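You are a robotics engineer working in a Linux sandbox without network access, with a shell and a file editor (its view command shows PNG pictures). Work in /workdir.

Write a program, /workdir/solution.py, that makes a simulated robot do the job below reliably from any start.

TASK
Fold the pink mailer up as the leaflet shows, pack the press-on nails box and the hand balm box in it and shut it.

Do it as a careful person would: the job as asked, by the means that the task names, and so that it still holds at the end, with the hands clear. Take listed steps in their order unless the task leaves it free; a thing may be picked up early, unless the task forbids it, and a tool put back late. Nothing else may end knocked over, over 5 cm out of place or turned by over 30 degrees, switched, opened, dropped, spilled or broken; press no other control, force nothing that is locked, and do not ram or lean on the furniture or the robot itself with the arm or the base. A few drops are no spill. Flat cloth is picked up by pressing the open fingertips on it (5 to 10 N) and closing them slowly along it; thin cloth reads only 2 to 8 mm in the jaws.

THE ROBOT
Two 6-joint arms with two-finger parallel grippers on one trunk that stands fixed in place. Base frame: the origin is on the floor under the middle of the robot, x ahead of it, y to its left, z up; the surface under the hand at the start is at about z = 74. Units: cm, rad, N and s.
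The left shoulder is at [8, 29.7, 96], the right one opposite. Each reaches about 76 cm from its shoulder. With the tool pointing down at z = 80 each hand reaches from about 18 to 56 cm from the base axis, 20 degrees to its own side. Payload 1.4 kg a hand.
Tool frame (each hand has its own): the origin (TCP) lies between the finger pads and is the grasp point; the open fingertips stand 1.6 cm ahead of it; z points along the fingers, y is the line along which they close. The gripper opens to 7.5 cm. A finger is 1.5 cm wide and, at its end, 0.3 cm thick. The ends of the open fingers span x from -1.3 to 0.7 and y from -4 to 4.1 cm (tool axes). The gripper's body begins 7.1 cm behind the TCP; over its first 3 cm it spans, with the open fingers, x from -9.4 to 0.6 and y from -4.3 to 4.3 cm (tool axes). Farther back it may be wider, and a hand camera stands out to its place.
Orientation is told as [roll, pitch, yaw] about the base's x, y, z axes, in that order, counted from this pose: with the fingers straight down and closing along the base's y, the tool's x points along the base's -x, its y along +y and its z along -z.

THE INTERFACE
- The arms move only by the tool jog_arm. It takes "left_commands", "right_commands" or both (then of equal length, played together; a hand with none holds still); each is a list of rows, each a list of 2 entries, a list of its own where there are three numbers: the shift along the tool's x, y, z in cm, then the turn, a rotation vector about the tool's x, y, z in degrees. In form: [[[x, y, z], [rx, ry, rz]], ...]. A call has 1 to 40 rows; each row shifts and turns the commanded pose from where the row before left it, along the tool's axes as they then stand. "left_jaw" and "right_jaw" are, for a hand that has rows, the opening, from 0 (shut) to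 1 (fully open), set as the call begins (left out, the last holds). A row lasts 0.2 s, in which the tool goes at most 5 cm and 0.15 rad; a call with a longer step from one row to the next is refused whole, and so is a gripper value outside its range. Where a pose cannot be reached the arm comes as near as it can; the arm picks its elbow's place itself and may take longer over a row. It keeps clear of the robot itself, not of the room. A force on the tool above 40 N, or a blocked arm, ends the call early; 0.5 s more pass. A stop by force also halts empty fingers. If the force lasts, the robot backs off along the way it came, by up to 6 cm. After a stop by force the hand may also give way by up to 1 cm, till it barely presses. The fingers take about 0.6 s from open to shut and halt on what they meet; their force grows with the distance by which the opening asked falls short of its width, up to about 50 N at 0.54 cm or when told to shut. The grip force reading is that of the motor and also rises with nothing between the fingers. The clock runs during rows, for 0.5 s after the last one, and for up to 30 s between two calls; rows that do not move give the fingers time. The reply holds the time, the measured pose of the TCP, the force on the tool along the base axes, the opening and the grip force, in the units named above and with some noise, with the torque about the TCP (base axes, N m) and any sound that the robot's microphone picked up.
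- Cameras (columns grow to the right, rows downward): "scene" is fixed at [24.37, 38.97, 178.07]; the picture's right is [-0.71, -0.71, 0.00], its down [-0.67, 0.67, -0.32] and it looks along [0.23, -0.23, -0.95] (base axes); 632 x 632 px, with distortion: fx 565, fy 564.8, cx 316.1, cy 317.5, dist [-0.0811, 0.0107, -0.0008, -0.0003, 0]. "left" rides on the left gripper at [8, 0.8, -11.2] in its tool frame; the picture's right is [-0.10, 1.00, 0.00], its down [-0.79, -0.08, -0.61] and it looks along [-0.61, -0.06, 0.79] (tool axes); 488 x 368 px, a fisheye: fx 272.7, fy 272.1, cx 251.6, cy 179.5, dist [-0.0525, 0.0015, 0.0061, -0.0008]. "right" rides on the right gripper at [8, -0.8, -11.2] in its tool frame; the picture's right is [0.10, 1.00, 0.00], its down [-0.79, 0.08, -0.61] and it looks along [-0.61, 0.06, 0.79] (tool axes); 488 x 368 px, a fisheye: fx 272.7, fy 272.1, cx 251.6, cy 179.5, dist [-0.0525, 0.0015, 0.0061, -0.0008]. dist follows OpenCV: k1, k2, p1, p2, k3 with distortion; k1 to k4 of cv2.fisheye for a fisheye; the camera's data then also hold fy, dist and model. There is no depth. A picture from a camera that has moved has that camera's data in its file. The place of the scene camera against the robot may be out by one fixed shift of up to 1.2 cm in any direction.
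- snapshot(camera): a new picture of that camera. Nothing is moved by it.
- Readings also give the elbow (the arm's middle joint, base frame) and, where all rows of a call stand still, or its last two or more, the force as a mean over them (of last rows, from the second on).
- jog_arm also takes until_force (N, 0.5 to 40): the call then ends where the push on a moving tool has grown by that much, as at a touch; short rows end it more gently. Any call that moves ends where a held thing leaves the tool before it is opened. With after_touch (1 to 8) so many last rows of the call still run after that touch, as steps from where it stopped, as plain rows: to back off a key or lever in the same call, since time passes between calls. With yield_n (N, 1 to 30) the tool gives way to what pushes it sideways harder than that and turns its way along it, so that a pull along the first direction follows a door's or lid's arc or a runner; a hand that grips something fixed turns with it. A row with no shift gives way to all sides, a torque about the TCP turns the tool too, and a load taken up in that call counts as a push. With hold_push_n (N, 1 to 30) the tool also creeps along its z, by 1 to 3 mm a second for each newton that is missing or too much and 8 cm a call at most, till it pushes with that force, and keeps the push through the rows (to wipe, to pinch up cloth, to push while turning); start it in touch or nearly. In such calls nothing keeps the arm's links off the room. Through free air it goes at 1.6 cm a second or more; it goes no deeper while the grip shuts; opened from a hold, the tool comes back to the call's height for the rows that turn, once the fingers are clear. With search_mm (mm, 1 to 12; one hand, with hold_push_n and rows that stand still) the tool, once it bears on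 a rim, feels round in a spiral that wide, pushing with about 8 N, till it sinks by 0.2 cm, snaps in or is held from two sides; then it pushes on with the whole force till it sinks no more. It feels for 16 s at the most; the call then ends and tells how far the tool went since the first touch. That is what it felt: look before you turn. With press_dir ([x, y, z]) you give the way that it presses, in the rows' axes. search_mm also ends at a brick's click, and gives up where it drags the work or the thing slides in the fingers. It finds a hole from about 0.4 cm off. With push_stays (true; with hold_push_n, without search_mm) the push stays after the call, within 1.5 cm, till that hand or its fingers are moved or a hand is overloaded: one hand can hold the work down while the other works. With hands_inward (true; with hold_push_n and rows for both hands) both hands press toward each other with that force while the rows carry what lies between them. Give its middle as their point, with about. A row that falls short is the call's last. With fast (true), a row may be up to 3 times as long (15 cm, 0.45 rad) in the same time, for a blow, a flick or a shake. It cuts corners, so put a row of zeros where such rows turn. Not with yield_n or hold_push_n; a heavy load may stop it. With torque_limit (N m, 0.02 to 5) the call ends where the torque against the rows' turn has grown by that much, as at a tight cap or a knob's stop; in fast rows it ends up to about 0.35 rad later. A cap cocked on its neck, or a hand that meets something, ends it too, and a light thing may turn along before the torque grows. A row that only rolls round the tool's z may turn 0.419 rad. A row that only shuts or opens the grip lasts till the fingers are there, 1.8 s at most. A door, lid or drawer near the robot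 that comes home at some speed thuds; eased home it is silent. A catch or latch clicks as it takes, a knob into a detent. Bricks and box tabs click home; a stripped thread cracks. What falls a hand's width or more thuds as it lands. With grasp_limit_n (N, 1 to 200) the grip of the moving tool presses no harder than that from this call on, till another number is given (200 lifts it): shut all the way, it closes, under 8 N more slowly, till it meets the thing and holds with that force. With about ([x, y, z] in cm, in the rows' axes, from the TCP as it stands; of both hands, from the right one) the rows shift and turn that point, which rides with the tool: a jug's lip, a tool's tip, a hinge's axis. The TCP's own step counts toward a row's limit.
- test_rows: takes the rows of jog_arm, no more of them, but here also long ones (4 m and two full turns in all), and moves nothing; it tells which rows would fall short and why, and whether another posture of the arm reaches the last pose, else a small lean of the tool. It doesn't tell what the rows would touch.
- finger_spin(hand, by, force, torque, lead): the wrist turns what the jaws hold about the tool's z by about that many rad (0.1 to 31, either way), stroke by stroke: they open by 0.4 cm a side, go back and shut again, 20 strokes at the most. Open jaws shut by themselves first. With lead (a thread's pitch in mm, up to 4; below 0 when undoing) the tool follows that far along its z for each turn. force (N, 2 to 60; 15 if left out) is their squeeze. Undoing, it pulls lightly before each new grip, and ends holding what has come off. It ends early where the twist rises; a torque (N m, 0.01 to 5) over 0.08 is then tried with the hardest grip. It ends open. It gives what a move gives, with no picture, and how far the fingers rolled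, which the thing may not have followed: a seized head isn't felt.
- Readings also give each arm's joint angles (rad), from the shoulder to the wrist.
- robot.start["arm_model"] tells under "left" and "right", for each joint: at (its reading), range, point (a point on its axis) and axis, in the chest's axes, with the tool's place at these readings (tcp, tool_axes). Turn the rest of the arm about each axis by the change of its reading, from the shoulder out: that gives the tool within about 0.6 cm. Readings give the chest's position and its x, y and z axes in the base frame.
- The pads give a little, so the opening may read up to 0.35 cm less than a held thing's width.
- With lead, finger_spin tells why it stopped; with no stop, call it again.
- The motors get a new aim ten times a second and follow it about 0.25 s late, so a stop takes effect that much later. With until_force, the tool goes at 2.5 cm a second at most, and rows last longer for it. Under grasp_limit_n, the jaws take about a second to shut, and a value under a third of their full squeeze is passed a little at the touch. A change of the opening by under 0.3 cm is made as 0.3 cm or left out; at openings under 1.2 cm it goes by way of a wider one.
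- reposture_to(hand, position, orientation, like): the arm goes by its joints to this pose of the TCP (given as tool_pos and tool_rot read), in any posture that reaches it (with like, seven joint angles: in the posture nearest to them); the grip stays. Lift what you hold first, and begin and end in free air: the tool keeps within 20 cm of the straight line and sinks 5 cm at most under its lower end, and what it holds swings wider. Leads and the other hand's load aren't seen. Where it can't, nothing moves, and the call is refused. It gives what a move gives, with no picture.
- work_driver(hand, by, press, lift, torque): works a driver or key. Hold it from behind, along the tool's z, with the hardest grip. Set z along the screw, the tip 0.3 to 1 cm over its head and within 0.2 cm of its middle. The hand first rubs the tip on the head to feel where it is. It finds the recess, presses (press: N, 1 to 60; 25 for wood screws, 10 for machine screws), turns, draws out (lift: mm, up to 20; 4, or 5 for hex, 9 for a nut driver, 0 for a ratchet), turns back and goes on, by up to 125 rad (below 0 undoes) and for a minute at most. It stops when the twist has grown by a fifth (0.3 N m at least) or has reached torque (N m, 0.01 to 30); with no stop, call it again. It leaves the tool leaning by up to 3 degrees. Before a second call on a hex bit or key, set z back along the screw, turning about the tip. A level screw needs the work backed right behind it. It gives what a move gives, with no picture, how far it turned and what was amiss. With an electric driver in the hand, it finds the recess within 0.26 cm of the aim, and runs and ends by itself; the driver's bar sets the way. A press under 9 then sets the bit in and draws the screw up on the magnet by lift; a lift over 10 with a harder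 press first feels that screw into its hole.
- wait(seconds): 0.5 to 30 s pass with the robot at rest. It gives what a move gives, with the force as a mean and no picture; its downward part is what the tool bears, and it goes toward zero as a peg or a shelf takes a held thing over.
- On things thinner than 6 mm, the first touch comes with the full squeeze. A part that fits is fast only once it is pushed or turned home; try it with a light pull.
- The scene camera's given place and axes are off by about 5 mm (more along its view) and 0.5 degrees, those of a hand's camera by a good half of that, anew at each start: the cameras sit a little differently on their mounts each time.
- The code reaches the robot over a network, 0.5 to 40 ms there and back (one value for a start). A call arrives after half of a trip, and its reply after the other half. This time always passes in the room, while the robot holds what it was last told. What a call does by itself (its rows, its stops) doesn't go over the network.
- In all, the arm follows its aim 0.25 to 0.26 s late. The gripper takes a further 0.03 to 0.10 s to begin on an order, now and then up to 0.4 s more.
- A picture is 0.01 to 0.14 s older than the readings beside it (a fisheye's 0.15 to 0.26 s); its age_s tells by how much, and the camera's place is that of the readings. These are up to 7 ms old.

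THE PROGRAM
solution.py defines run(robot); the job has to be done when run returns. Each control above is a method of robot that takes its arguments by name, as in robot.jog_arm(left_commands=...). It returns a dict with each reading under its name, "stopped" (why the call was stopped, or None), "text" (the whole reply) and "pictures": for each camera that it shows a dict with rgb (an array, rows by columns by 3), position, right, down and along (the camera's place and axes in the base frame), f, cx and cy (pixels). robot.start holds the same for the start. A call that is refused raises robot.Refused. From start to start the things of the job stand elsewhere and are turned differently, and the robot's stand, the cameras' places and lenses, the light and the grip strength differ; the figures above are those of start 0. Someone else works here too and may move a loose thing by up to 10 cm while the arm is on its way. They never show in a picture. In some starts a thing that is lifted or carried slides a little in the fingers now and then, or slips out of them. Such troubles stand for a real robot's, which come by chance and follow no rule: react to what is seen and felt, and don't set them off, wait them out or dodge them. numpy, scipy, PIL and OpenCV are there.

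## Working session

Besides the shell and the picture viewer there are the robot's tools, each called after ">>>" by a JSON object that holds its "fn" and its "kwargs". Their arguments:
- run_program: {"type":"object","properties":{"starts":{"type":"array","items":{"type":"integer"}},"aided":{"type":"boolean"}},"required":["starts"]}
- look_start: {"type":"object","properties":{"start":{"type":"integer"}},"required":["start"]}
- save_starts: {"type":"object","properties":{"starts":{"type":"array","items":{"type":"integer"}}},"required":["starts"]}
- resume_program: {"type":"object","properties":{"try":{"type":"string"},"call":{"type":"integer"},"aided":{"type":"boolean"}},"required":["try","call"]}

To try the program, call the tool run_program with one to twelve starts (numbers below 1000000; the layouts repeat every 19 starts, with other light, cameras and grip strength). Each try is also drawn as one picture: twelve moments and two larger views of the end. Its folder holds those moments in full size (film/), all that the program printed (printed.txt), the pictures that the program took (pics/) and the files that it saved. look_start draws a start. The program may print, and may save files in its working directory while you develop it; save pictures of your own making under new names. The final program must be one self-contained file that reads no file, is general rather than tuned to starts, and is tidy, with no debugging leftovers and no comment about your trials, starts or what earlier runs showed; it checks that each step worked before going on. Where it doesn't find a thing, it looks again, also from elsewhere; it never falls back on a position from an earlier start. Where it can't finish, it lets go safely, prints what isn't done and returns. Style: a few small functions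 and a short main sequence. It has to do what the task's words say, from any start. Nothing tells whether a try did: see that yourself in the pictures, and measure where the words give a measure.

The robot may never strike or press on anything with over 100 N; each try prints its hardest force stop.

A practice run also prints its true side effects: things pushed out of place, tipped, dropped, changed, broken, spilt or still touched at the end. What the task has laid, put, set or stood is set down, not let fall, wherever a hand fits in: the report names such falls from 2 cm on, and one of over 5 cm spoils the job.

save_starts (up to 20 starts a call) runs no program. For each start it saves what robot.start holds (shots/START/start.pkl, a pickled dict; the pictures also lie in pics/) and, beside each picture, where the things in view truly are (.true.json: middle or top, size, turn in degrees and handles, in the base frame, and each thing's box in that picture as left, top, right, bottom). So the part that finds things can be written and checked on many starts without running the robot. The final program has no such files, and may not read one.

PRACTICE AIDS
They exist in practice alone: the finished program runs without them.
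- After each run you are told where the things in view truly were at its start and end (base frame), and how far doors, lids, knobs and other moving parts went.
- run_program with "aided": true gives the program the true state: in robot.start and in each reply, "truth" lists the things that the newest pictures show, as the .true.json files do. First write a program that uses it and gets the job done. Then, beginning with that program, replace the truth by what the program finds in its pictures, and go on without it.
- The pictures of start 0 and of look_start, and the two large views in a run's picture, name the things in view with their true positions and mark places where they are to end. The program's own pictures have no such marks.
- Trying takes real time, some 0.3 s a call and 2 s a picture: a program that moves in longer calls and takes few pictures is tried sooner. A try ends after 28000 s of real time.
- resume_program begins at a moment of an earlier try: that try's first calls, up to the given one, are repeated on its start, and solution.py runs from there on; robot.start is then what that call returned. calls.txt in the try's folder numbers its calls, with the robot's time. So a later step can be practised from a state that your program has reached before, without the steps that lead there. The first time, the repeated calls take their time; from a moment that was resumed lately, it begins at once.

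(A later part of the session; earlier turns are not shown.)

```bash
cd /workdir/dev && cat p1_geo.py p2_rig.py p3_model.py
```

```text
import cv2
import numpy as np
from numpy.linalg import inv, norm
from scipy.ndimage import map_coordinates
from scipy.optimize import least_squares
from scipy.spatial.transform import Rotation

# ---------------------------------------------------------------- geometry

TABLE = 74.0
X, Y, Z = np.eye(3)
DOWN = np.diag([-1.0, 1.0, -1.0])


def unit(v):
    return np.asarray(v, float) / norm(v)


def cos(degrees):
    return np.cos(np.radians(degrees))


def sin(degrees):
    return np.sin(np.radians(degrees))


def turn(axis, degrees=1.0):
    return cv2.Rodrigues(np.radians(np.asarray(axis, float) * degrees))[0]


def turn_vector(R):
    return Rotation.from_matrix(R).as_rotvec(degrees=True)


def pose(R=np.eye(3), p=(0, 0, 0)):
    T = np.eye(4)
    T[:3, :3], T[:3, 3] = R, p
    return T


def flat_pose(x, y, yaw, z=TABLE):
    return pose(turn(Z, yaw), (x, y, z))


def apply(T, points):
    return np.asarray(points, float) @ T[:3, :3].T + T[:3, 3]


def between(A, B, t):
    return pose(A[:3, :3] @ turn(turn_vector(A[:3, :3].T @ B[:3, :3]), t), A[:3, 3] * (1 - t) + B[:3, 3] * t)


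def aim(fingers, camera_side):
    """Tool axes with the fingers along one direction and the camera toward another."""
    z = unit(fingers)
    y = unit(np.cross(z, camera_side))
    return np.array([np.cross(y, z), y, z]).T


def leaning(lean, bearing):
    """Tool axes that lean from the upright toward a bearing, with the camera on that side."""
    side = turn(Z, bearing) @ X
    return aim(-side * sin(lean) - Z * cos(lean), side * cos(lean) - Z * sin(lean))


# ---------------------------------------------------------------- arms

HANDS = ("left", "right")
SIDE = {"left": -1, "right": 1}
OTHER = {"left": "right", "right": "left"}
JOINT_LOW = np.degrees([-2.5, -1.536, 0.44, -1.536, 0.035, -2.059])
JOINT_HIGH = np.degrees([1.28, 2.059, 3.054, 1.536, 3.107, 2.059])
JOINT_LAG = np.array([0.25, 0.8, 0.6, 0.3, 0.28, 0.35])
JOINT_SAG = np.array([0, 0, 0.2, 0, 0, 0])
JOINT_STIFFNESS = np.array([80, 80, 80, 10, 10, 10])
UPPER_ARM, FOREARM, FOREARM_BEND = 26.4, np.hypot(24.5, 6.0), np.arctan2(6.0, 24.5)
WRIST_TO_TCP = np.array([4.4, 0, 16.63])
FLANGE = turn(Y, 90)
TIP = np.array([0.4, 0, 1.6])
OPEN = 7.5


def shoulder(hand):
    return np.array([6, -30 * SIDE[hand], 96.0])


def forward(hand, q):
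    s = SIDE[hand]
    R1 = turn(Z, s * q[0])
    R3 = R1 @ turn(Y, q[1] + q[2] - 90)
    R4 = R3 @ turn(Y, q[3])
    wrist = R1 @ [2 + UPPER_ARM * sin(q[1]), 0, UPPER_ARM * cos(q[1])] + R3 @ [24.5, 0, 6] + R4 @ [7.4, 0, 0]
    R = R4 @ turn(Z, s * (90 - q[4])) @ turn(X, s * q[5]) @ FLANGE
    return pose(R, shoulder(hand) + wrist + R @ WRIST_TO_TCP)


def inverse(hand, T):
    s = SIDE[hand]
    wrist = apply(T, -WRIST_TO_TCP) - shoulder(hand)
    yaw = np.arctan2(wrist[1], wrist[0])
    R = turn(Z, -np.degrees(yaw)) @ T[:3, :3] @ FLANGE.T
    pitch = np.arctan2(-R[0, 0], -R[2, 0]) + np.pi / 2
    swing, roll = np.arcsin(R[1, 0]), np.arctan2(-R[1, 2], R[1, 1])
    r, z = np.hypot(wrist[0], wrist[1]) - 2 - 7.4 * np.cos(pitch), wrist[2] + 7.4 * np.sin(pitch)
    elbow = np.arccos(np.clip((r * r + z * z - UPPER_ARM ** 2 - FOREARM ** 2) / (2 * UPPER_ARM * FOREARM), -1, 1))
    lift = np.arctan2(r, z) - np.arctan2(FOREARM * np.sin(elbow), UPPER_ARM + FOREARM * np.cos(elbow))
    elbow += FOREARM_BEND
    return np.degrees([s * yaw, lift, elbow, pitch + np.pi / 2 - lift - elbow, np.pi / 2 - s * swing, s * roll])


def joint_room(hand, T):
    """Degrees left to the nearest joint limit; below zero the pose is out of reach."""
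    q = inverse(hand, T)
    return min((q - JOINT_LOW).min(), (JOINT_HIGH - q).min())


def pushing(hand, T, force, tip=TIP):
    """The pose to aim at so that the soft arm, held up at T, pushes there with this force (N)."""
    q = inverse(hand, T)
    levers = [(apply(forward(hand, q + dq), tip) - apply(forward(hand, q - dq), tip)) / np.radians(200) for dq in np.eye(6)]
    return forward(hand, q + np.degrees(np.dot(levers, force) / JOINT_STIFFNESS))


def raised(T, height):
    return pose(p=height * Z) @ T


def landing(hand, T, force):
    """A path that comes down softly at T and then presses there."""
    return [raised(T, 1), raised(T, 0.45), T] + [pushing(hand, T, -f * Z) for f in np.linspace(0, force, int(force / 4) + 2)[1:]]


def reaching(hand, point, least=0):
    """The pose with the fingertips at a point, leaning toward the shoulder as far as the reach asks for."""
    out = (point - shoulder(hand)) * [1, 1, 0]
    lean = np.clip(2 * (norm(out) - 42), least, 45)
    axes = aim(unit(out) * sin(lean) - Z * cos(lean), -out)
    return pose(axes, point - axes @ TIP)


class Trouble(Exception):
    """A step cannot be finished."""


class Arms:
    """Moves both hands along true poses, making up for joint friction and joint offsets."""

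    def __init__(self, robot):
        self.robot, self.reply = robot, robot.start
        self.offset = {h: np.zeros(6) for h in HANDS}
        self.drive = {h: np.zeros(6) for h in HANDS}
        self.sent = {h: self.read_pose(h) for h in HANDS}
        self.goal = dict(self.sent)
        self.heard = ""

    def read_pose(self, hand):
        R = Rotation.from_euler("xyz", self.reply[hand + "_tool_rot"]).as_matrix() @ DOWN
        return pose(R, self.reply[hand + "_tool_pos"])

    def where(self, hand):
        return forward(hand, inverse(hand, self.read_pose(hand)) + self.offset[hand])

    def opening(self, hand):
        return self.reply[hand + "_gripper_width"]

    def squeeze(self, hand):
        return self.reply[hand + "_finger_force"]

    def set_offsets(self, offsets):
        for hand, offset in offsets.items():
            self.goal[hand] = forward(hand, inverse(hand, self.goal[hand]) + offset - self.offset[hand])
            self.offset[hand] = offset

    def take(self, reply):
        self.reply = reply
        self.heard += reply["text"]

    def wait(self, seconds):
        self.take(self.robot.wait(seconds=seconds))

    def reposture(self, hand, T):
        rpy = Rotation.from_matrix(T[:3, :3] @ DOWN).as_euler("xyz")
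        self.take(self.robot.reposture_to(hand=hand, position=T[:3, 3].tolist(), orientation=rpy.tolist()))
        self.sent[hand] = self.goal[hand] = T

    def command(self, hand, T):
        """The pose to ask for so that the hand, coming from its last goal, stops at T."""
        q = inverse(hand, T)
        self.drive[hand] = np.clip(self.drive[hand] + (q - inverse(hand, self.goal[hand])) / 0.3, -1, 1)
        self.goal[hand] = T
        return forward(hand, q - self.offset[hand] + JOINT_LAG * self.drive[hand] - JOINT_SAG)

    def row(self, hand, T):
        T = self.command(hand, T)
        step = inv(self.sent[hand]) @ T
        share = min(1, 4.9 / (norm(step[:3, 3]) + 1e-9), 8.5 / (norm(turn_vector(step[:3, :3])) + 1e-9))
        step = between(np.eye(4), step, share)
        self.sent[hand] = self.sent[hand] @ step
        return [step[:3, 3].tolist(), turn_vector(step[:3, :3]).tolist()]

    def move(self, paths, speed=18.0, jaws=None, hold=0, **options):
        """Run each hand through its list of poses (cm/s); jaws gives openings in cm. False if cut short."""
        points = {}
        for hand, path in paths.items():
            points[hand] = []
            for A, B in zip([self.goal[hand]] + path, path or [self.goal[hand]]):
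                step = inv(A) @ B
                n = int(max(norm(step[:3, 3]) * 5 / speed, norm(turn_vector(step[:3, :3])) / 7.5)) + 1
                points[hand] += [between(A, B, (k + 1) / n) for k in range(n)]
        count = max(map(len, points.values())) + hold
        options.update({h + "_jaw": width / 7.5 for h, width in (jaws or {}).items()})
        for first in range(0, count, 40):
            rows = {h + "_commands": [self.row(h, p[min(k, len(p) - 1)]) for k in range(first, min(first + 40, count))]
                    for h, p in points.items()}
            self.take(self.robot.jog_arm(**rows, **options))
            if self.reply["stopped"] or "out of reach" in self.reply["text"]:
                for hand in HANDS if self.reply["stopped"] else paths:
                    self.sent[hand], self.goal[hand] = self.read_pose(hand), self.where(hand)
                return False
        return True


# ---------------------------------------------------------------- the mailer's die cut
# Mailer axes: x to its right, y toward its lid, z up; the origin is under the middle of its floor.

CARD = 0.3
HALF_LENGTH, HALF_DEPTH, HEIGHT = 9.32, 5.65, 5.81
EAR_HINGE, EAR_LENGTH = 8.98, 5.17
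RIM, INNER = 0.67, 5.6
WING_HINGE, LID, TUCK = 8.2, 11.0, 5.1
EAR_OUTLINE = [(0.35, 0), (0.35, 4.77), (0.75, EAR_LENGTH), (4.18, EAR_LENGTH), (5.47, 2.62), (5.62, 0)]
WING_OUTLINE = [(0.26, 0), (0.7, 1.3), (1.5, 2.4), (2.55, 3.3), (5, 4.8), (8.65, 4.8), (10.34, 0)]


def die_cut():
    """Each panel's parent, hinge frame in that parent, and outline (along the hinge, away from it)."""
    def mirrored(*half):
        return np.vstack([half, np.array(half)[::-1] * [-1, 1]])

    def strip(half, depth):
        return mirrored((half, 0), (half, depth))

    def end_flap(parent, end, hinge, outline):
        return parent, flat_pose(end * hinge, 0, -90 * end, 0), np.array(outline) * [-end, 1]

    panels = {"floor": (None, flat_pose(0, 0, 0, CARD / 2), strip(HALF_LENGTH, 2 * HALF_DEPTH) - [0, HALF_DEPTH]),
              "front": ("floor", flat_pose(0, -HALF_DEPTH, 180, 0), strip(EAR_HINGE, 5.75)),
              "back": ("floor", flat_pose(0, HALF_DEPTH, 0, 0), strip(EAR_HINGE, HEIGHT)),
              "lid": ("back", flat_pose(0, HEIGHT, 0, 0), strip(WING_HINGE, LID)),
              "tuck": ("lid", flat_pose(0, LID, 0, 0), mirrored((7.7, 0), (7.7, 3.2), (7.1, 4.5), (5.8, TUCK)))}
    for side, s in SIDE.items():
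        panels[side + " outer"] = "floor", flat_pose(s * HALF_LENGTH, 0, -90 * s, 0), strip(5.82, HEIGHT)
        panels[side + " rim"] = side + " outer", flat_pose(0, HEIGHT, 0, 0), strip(5.38, RIM)
        panels[side + " inner"] = side + " rim", flat_pose(0, RIM, 0, 0), mirrored((5.38, 0), (5.15, INNER))
        panels[side + " front ear"] = end_flap("front", -s, EAR_HINGE, EAR_OUTLINE)
        panels[side + " back ear"] = end_flap("back", s, EAR_HINGE, EAR_OUTLINE)
        panels[side + " wing"] = end_flap("lid", s, WING_HINGE, WING_OUTLINE)
    return panels


PANELS = die_cut()
FLAT = dict.fromkeys(PANELS, 0.0)
PLACE = ("x", "y", "yaw")


def mailer_frame(shape):
    return flat_pose(*(shape[k] for k in PLACE))


def changed(shape, keys, amounts):
    return {**shape, **{k: shape[k] + a for k, a in zip(keys, amounts)}}


def panel_frames(shape):
    """Where each panel is, for a shape: the mailer's x, y and yaw and the angle of each fold."""
    frames = {None: mailer_frame(shape)}
    for name, (parent, hinge, _) in PANELS.items():
        frames[name] = frames[parent] @ hinge @ pose(turn(X, shape[name]))
    return frames


def along_outline(outline):
    corners = np.c_[outline, np.zeros(len(outline))]
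    return np.vstack([np.linspace(a, b, int(norm(b - a) / 0.6) + 1, endpoint=False)
                      for a, b in zip(corners, np.roll(corners, -1, 0))])


EDGES = {name: along_outline(panel[2]) for name, panel in PANELS.items()}


def mailer_faces(shape, eye):
    """Points round the face of each panel that is turned toward the eye."""
    frames = panel_frames(shape)
    return [apply(frames[n], e + Z * CARD / 2 * np.sign((eye - frames[n][:3, 3]) @ frames[n][:3, 2])) for n, e in EDGES.items()]
```

```bash
cd /workdir/dev && cat p6_job.py p7_fold.py
```

```text
# ---------------------------------------------------------------- the job

CAMERAS = ("scene", "left", "right")


class Job:
    """The arms, the cameras and what is known about the mailer."""

    def __init__(self, robot):
        self.arms = Arms(robot)
        self.eyes = Eyes(robot, self.arms)
        self.shape = dict(FLAT)

    def tip(self, axes, point, side=0.0):
        """The hand's pose with a fingertip (side: its place along the tool's y) at a point, all in the mailer's axes."""
        return mailer_frame(self.shape) @ pose(axes, point - axes @ (TIP + side * Y))

    def push(self, hand, T, force):
        return pushing(hand, T, turn(Z, self.shape["yaw"]) @ force)

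    def go(self, hand, path, jaw=None, **options):
        return self.arms.move({hand: path}, jaws={} if jaw is None else {hand: jaw}, **options)

    def sweep(self, hand, stations, tip=TIP):
        """Take a fingertip through (pose, expected force) stations, aiming farther where the card holds it back."""
        lead = np.zeros(3)
        for T, force in stations:
            for _ in range(2):
                self.go(hand, [pose(p=lead) @ pushing(hand, T, force, tip)])
                miss = apply(T, tip) - apply(self.arms.where(hand), tip)
                trace(self, hand, tip, f"lead={lead.round(1)} miss={miss.round(1)}")
                lead = np.clip(lead + 0.7 * miss, (-5, -5, -1.5), (5, 5, 1.5))
                if norm(miss) < 1:
                    break

    def travel(self, goals, jaws=None):
        """Bring hands to new poses by way of a height that clears the walls."""
        def high(T):
            return raised(T, max(0, TABLE + 10 - T[2, 3]))

        return self.arms.move({h: [high(self.arms.goal[h]), high(T), T] for h, T in goals.items()}, 22, jaws)

    def lookout(self, hand, farther=0):
        s = SIDE[hand]
        return self.tip(leaning(32, 90 - 125 * s), ((17 + farther) * s, -3, 11))

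    def track(self, cameras, folds=()):
        """Fit the mailer's place and some folds to new pictures. Returns the share of its border that fits."""
        outlines = [card_outline(self.eyes.look(c)) for c in cameras]

        def agreement(shape):
            return sum(o.agreement(mailer_faces(shape, o.view.frame[:3, 3])) for o in outlines)

        self.shape, share = fit_mailer(outlines, self.shape)
        for fold in folds:
            angles = sorted(range(0, 121, 10), key=lambda a: abs(a - self.shape[fold]))
            self.shape = max(({**self.shape, fold: a} for a in angles), key=agreement)
        if folds:
            self.shape, share = fit_mailer(outlines, self.shape, folds)
        return share

    def inspect(self, *folds):
        self.travel({h: self.lookout(h) for h in HANDS}, dict.fromkeys(HANDS, OPEN))
        return self.track(CAMERAS, folds)


def fit_mailer(outlines, shape, folds=()):
    def scene_of(numbers):
        return [(mailer_faces(changed(shape, keys, numbers), o.view.frame[:3, 3]), o.view.frame) for o in outlines]

    keys = PLACE + tuple(folds)
    numbers, misses = fit(outlines, scene_of, [1, 1, 4] + [20] * len(folds))
    return changed(shape, keys, numbers), (misses < 3).sum() / max(len(misses), 60)


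def clear_view(job):
    for hand, s in SIDE.items():
        job.arms.reposture(hand, pose(turn(Z, -45 * s) @ DOWN, (22, -50 * s, 100)))


def find_blank(job, view):
    def outlines_at(yaw):
        return mailer_faces(dict(FLAT, x=0, y=0, yaw=yaw), 200 * Z)

    evidence = view.from_above(view.masks["pink"] * 1.0 - view.masks["wood"])
    score, *place = best_match(evidence, outlines_at, range(-270, 90, 4))
    job.shape, _ = fit_mailer([card_outline(view)], dict(FLAT, **dict(zip(PLACE, place))))
    return score > 0.45


def work_spot(job, view):
    """The place for the blank that suits the arms best and leaves room round it."""
    def footprint(x, y, yaw):
        return cells(apply(flat_pose(x, y, yaw), points))

    blank = distance_to(view.draw(mailer_faces(job.shape, 200 * Z))) < 6
    taken = opened(view.from_above(~view.masks["wood"] & ~blank) > 0.5, 4) & (GRID[..., 0] > 25)
    room = distance_to(taken) * CELL
    points = np.vstack(mailer_faces(dict(FLAT, x=0, y=0, yaw=0), 200 * Z) + [[(-31, 0, 0), (-31, 8, 0), (25, -2, 0), (25, 2, 0), (17.5, 9, 0), (17.5, 12, 0)]])
    spots = [(x, y, yaw) for x in range(35, 38) for y in range(4, 30) for yaw in range(-94, -73, 4)]
    return min(spots, key=lambda s: norm((np.array(s) - (36, 10, -86)) * (6, 1, 0.5)) + 30 * max(0, 1.6 - sample(room, footprint(*s)).min()))


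def calibrate(job, hands):
    """Look at the flat blank from the kinds of pose in which the hands will work."""
    middle = flat_pose(np.clip(job.shape["x"], 32, 38), job.shape["y"], -90)
    views = {hand: [] for hand in hands}
    for lean, camera, point in (((-0.5, 0.1), (1, -0.4), (9, -3, 10)), ((-0.6, 0.1), (0, -1), (12, 5, 9)), ((-0.1, 0.35), (0, -1), (11, 1, 10))):
        flips = {hand: np.array([SIDE[hand], 1, 1]) for hand in hands}
        paths = {hand: [middle @ pose(aim(f * (*lean, -1), f * (*camera, 0)), f * point)] for hand, f in flips.items()}
        job.arms.move(paths, speed=24, jaws=dict.fromkeys(hands, OPEN), hold=1)
        for hand in hands:
            views[hand].append(job.eyes.raw(hand))
    return job.eyes.calibrate(views, job.shape)


def drag_blank(job, spot):
    """Slide the blank toward a spot under a pressed fingertip of each hand."""
    paths = {}
    for hand, point in (("left", (-6, 9, CARD)), ("right", (16, 1, CARD))):
        way = [reaching(hand, apply(between(mailer_frame(job.shape), flat_pose(*spot), t), point)) for t in np.linspace(0, 1, 12)]
        pull = (way[-1] - way[0])[:3, 3]
        pressed = [pushing(hand, T, pull * min(4, k + 1) / max(norm(pull), 1) - 7 * Z) for k, T in enumerate(way)]
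        paths[hand] = [raised(way[0], 4)] + landing(hand, way[0], 7) + pressed + [pressed[-1], way[-1], raised(way[-1], 7)]
    job.arms.move({hand: path[:1] for hand, path in paths.items()}, jaws=dict.fromkeys(HANDS, 0))
    job.arms.move(paths)


def set_out_blank(job):
    clear_view(job)
    view = job.eyes.look("scene")
    find_blank(job, view)
    spot = work_spot(job, view)
    for _ in range(4):
        if norm((np.array([job.shape[k] for k in PLACE]) - spot) * (1.4, 0.7, 0.25)) < 1.2:
            break
        drag_blank(job, spot)
        print(spot, find_blank(job, job.eyes.look("scene"))); mark(job, "drag")
    print(calibrate(job, HANDS)); mark(job, "cal")


# ---------------------------------------------------------------- folding

class Crease:
    """Poses of an open hand that straddles a crease, given by where its outer fingertip is."""

    def __init__(self, job, panel, point, camera, lean, back, opening):
        self.frame = panel_frames({**job.shape, panel: 0})[panel]
        inward = inv(self.frame) @ mailer_frame(job.shape)
        camera = X * np.sign(inward[0, :3] @ camera)
        self.along, self.length, _ = apply(inward, (*point, 0))
        self.axes = turn(X, -back) @ aim(-Z * cos(lean) - camera * sin(lean), camera)
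        self.finger = TIP + np.sign(self.axes[1, 1]) * opening / 2 * Y

    def at(self, angle, radius):
        return self.frame @ pose(self.axes, turn(X, angle) @ [self.along, radius, -CARD / 2] - self.axes @ self.finger)

    def way(self, angle):
        return self.frame[:3, :3] @ turn(X, angle) @ Z

    def swung(self, T, angle):
        return self.frame @ pose(turn(X, angle)) @ inv(self.frame) @ T


def nip_edge(job, panel, point, camera):
    """Pinch a flat panel between its edge and the card behind its crease and tip it up. True if it came along."""
    def room(choice):
        crease = Crease(job, panel, point, camera, choice[1], 1.3, OPEN)
        return min(8, *(joint_room(choice[0], crease.swung(crease.at(0, crease.length), a)) for a in (0, 42)))

    hand, lean = max([(h, lean) for h in HANDS[::-1 if point[0] > 0 else 1] for lean in (10, 18, 26)], key=room)
    crease, other = Crease(job, panel, point, camera, lean, 1.3, OPEN), OTHER[hand]
    job.travel({hand: raised(crease.at(0, crease.length + 0.4), 2.5), other: job.lookout(other, 0 if SIDE[hand] * point[0] > -5 else 16)}, {hand: OPEN})
    job.arms.wait(0.5)
    old = job.shape
    print("   track", round(job.track([hand]), 2), np.array([job.shape[k] - old[k] for k in PLACE]))
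    crease = Crease(job, panel, point, camera, lean, 1.3, OPEN)
    start = crease.at(0, crease.length + 0.4)
    job.go(hand, [raised(start, 2.5)] * 2 + landing(hand, start, 16))
    probe(job, hand, crease, panel, "pressed")
    roll = [pushing(hand, crease.swung(start, a), -16 * Z, crease.finger * [1, -min(a / 8, 0.8), 1]) for a in (0.3, 0.6, 0.9, 1.2, 5, 11, 18, 25, 32, 39, 39.5, 40)]
    job.go(hand, roll, 0, grasp_limit_n=7.9)
    probe(job, hand, crease, panel, "rolled")
    held = job.arms.opening(hand) > (3 if job.arms.squeeze(hand) > 1 else crease.length - 0.5)
    job.go(hand, [crease.swung(start, 38)] * 2 + [raised(crease.swung(start, 25), 4)], OPEN, grasp_limit_n=200)
    return held


def lift_edge(job, panel, point, camera):
    """Bend a flat panel up a little, so that a gap stays under its edge."""
    for _ in range(6):
        if nip_edge(job, panel, point, camera):
            job.shape[panel] = 12
            return
        job.inspect()
    raise Trouble(f"the {panel} panel would not lift")


def fold_over(job, hand, panel, point, camera, lean, back, opening, pinned, force):
    """Slip a finger under a lifted panel and press the panel right over, so that it springs back to upright."""
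    crease, other = Crease(job, panel, point, camera, lean, back, opening), OTHER[hand]
    length = crease.length
    job.travel({hand: crease.at(15, length + 0.9), other: raised(pinned, 2)}, {hand: opening, other: OPEN})
    job.go(other, landing(other, pinned, 6 + 3 * force))
    job.go(hand, [crease.at(a, length + beyond) for a, beyond in ((6, 0.7), (3, 0.6), (3, 0.1), (4, -0.5), (6, -1))])
    arc = [(crease.at(a, length - 1.5), force * crease.way(np.clip(a - 10, 70, 150))) for a in (15, 35, 60, 85, 110, 130, 145, 160, 175)]
    job.sweep(hand, arc, crease.finger)
    show(job.arms, hand); state(job.arms, "down", (hand,))
    job.arms.wait(3.5)
    job.go(hand, [crease.at(angle, length - 1.5) for angle in (140, 110, 85, 60)] + [raised(crease.at(60, length + 1), 2.5)])
    job.shape[panel] = 98
    job.go(other, [pinned, raised(pinned, 3)])
    print(job.inspect(panel)); mark(job, panel)


def swing_ear(job, hand):
    """Turn a front ear right round to the standing front wall, which the other hand holds."""
    s, other = SIDE[hand], OTHER[hand]
    axes = leaning(32, 90 + 90 * s)
    grip = job.tip(axes, apply(inv(mailer_frame(job.shape)) @ panel_frames(job.shape)["front"], (7 * s, 3.8, 0)))
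    arc = [job.tip(leaning(30, 90 - s * (120 + a / 6)), (s * (EAR_HINGE + 3.9 * cos(a)), 3.9 * sin(a) - HALF_DEPTH, 3.2)) for a in (-35, -10, 15, 40, 65, 90, 115, 135)]
    job.travel({other: grip, hand: arc[0]}, {other: 3.5, hand: 0})
    job.go(other, [job.tip(axes, (-7 * s, -HALF_DEPTH - 0.2, 3.9))], 0, hold=2)
    job.shape["front"] = 88
    job.go(hand, arc, hold=2)
    show(job.arms, hand); state(job.arms, "in", HANDS)
    job.arms.wait(3.5)
    job.go(hand, arc[:1:-1])
    job.shape[hand + " front ear"] = 85
    job.go(other, [], 3, hold=1)


def crease_all(job):
    for hand in HANDS[::-1]:
        lift_edge(job, hand + " inner", (21.4 * SIDE[hand], 0), -Y)
        lift_edge(job, hand + " back ear", (14.15 * SIDE[hand], 8), -Y)
    lift_edge(job, "front", (-3, -11.4), -X)
    job.inspect(); mark(job, "lifted")
    fold_over(job, "left", "front", (-2.8, -11.4), -X, 30, 8, OPEN, job.tip(leaning(37, 0), (7.7, 5, CARD)), 4.5)
    for hand in HANDS:
        swing_ear(job, hand)
        print(job.inspect("front", hand + " front ear")); mark(job, "ear")
    for hand, s in SIDE.items():
        pinned = job.tip(leaning(28, -30), (5.5, 7, CARD)) if hand == "left" else job.tip(leaning(12, -100), (-6, 15, CARD))
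        fold_over(job, hand, hand + " back ear", (14.15 * s, 8.5), -Y, 15, 35, 4, pinned, 1)
```

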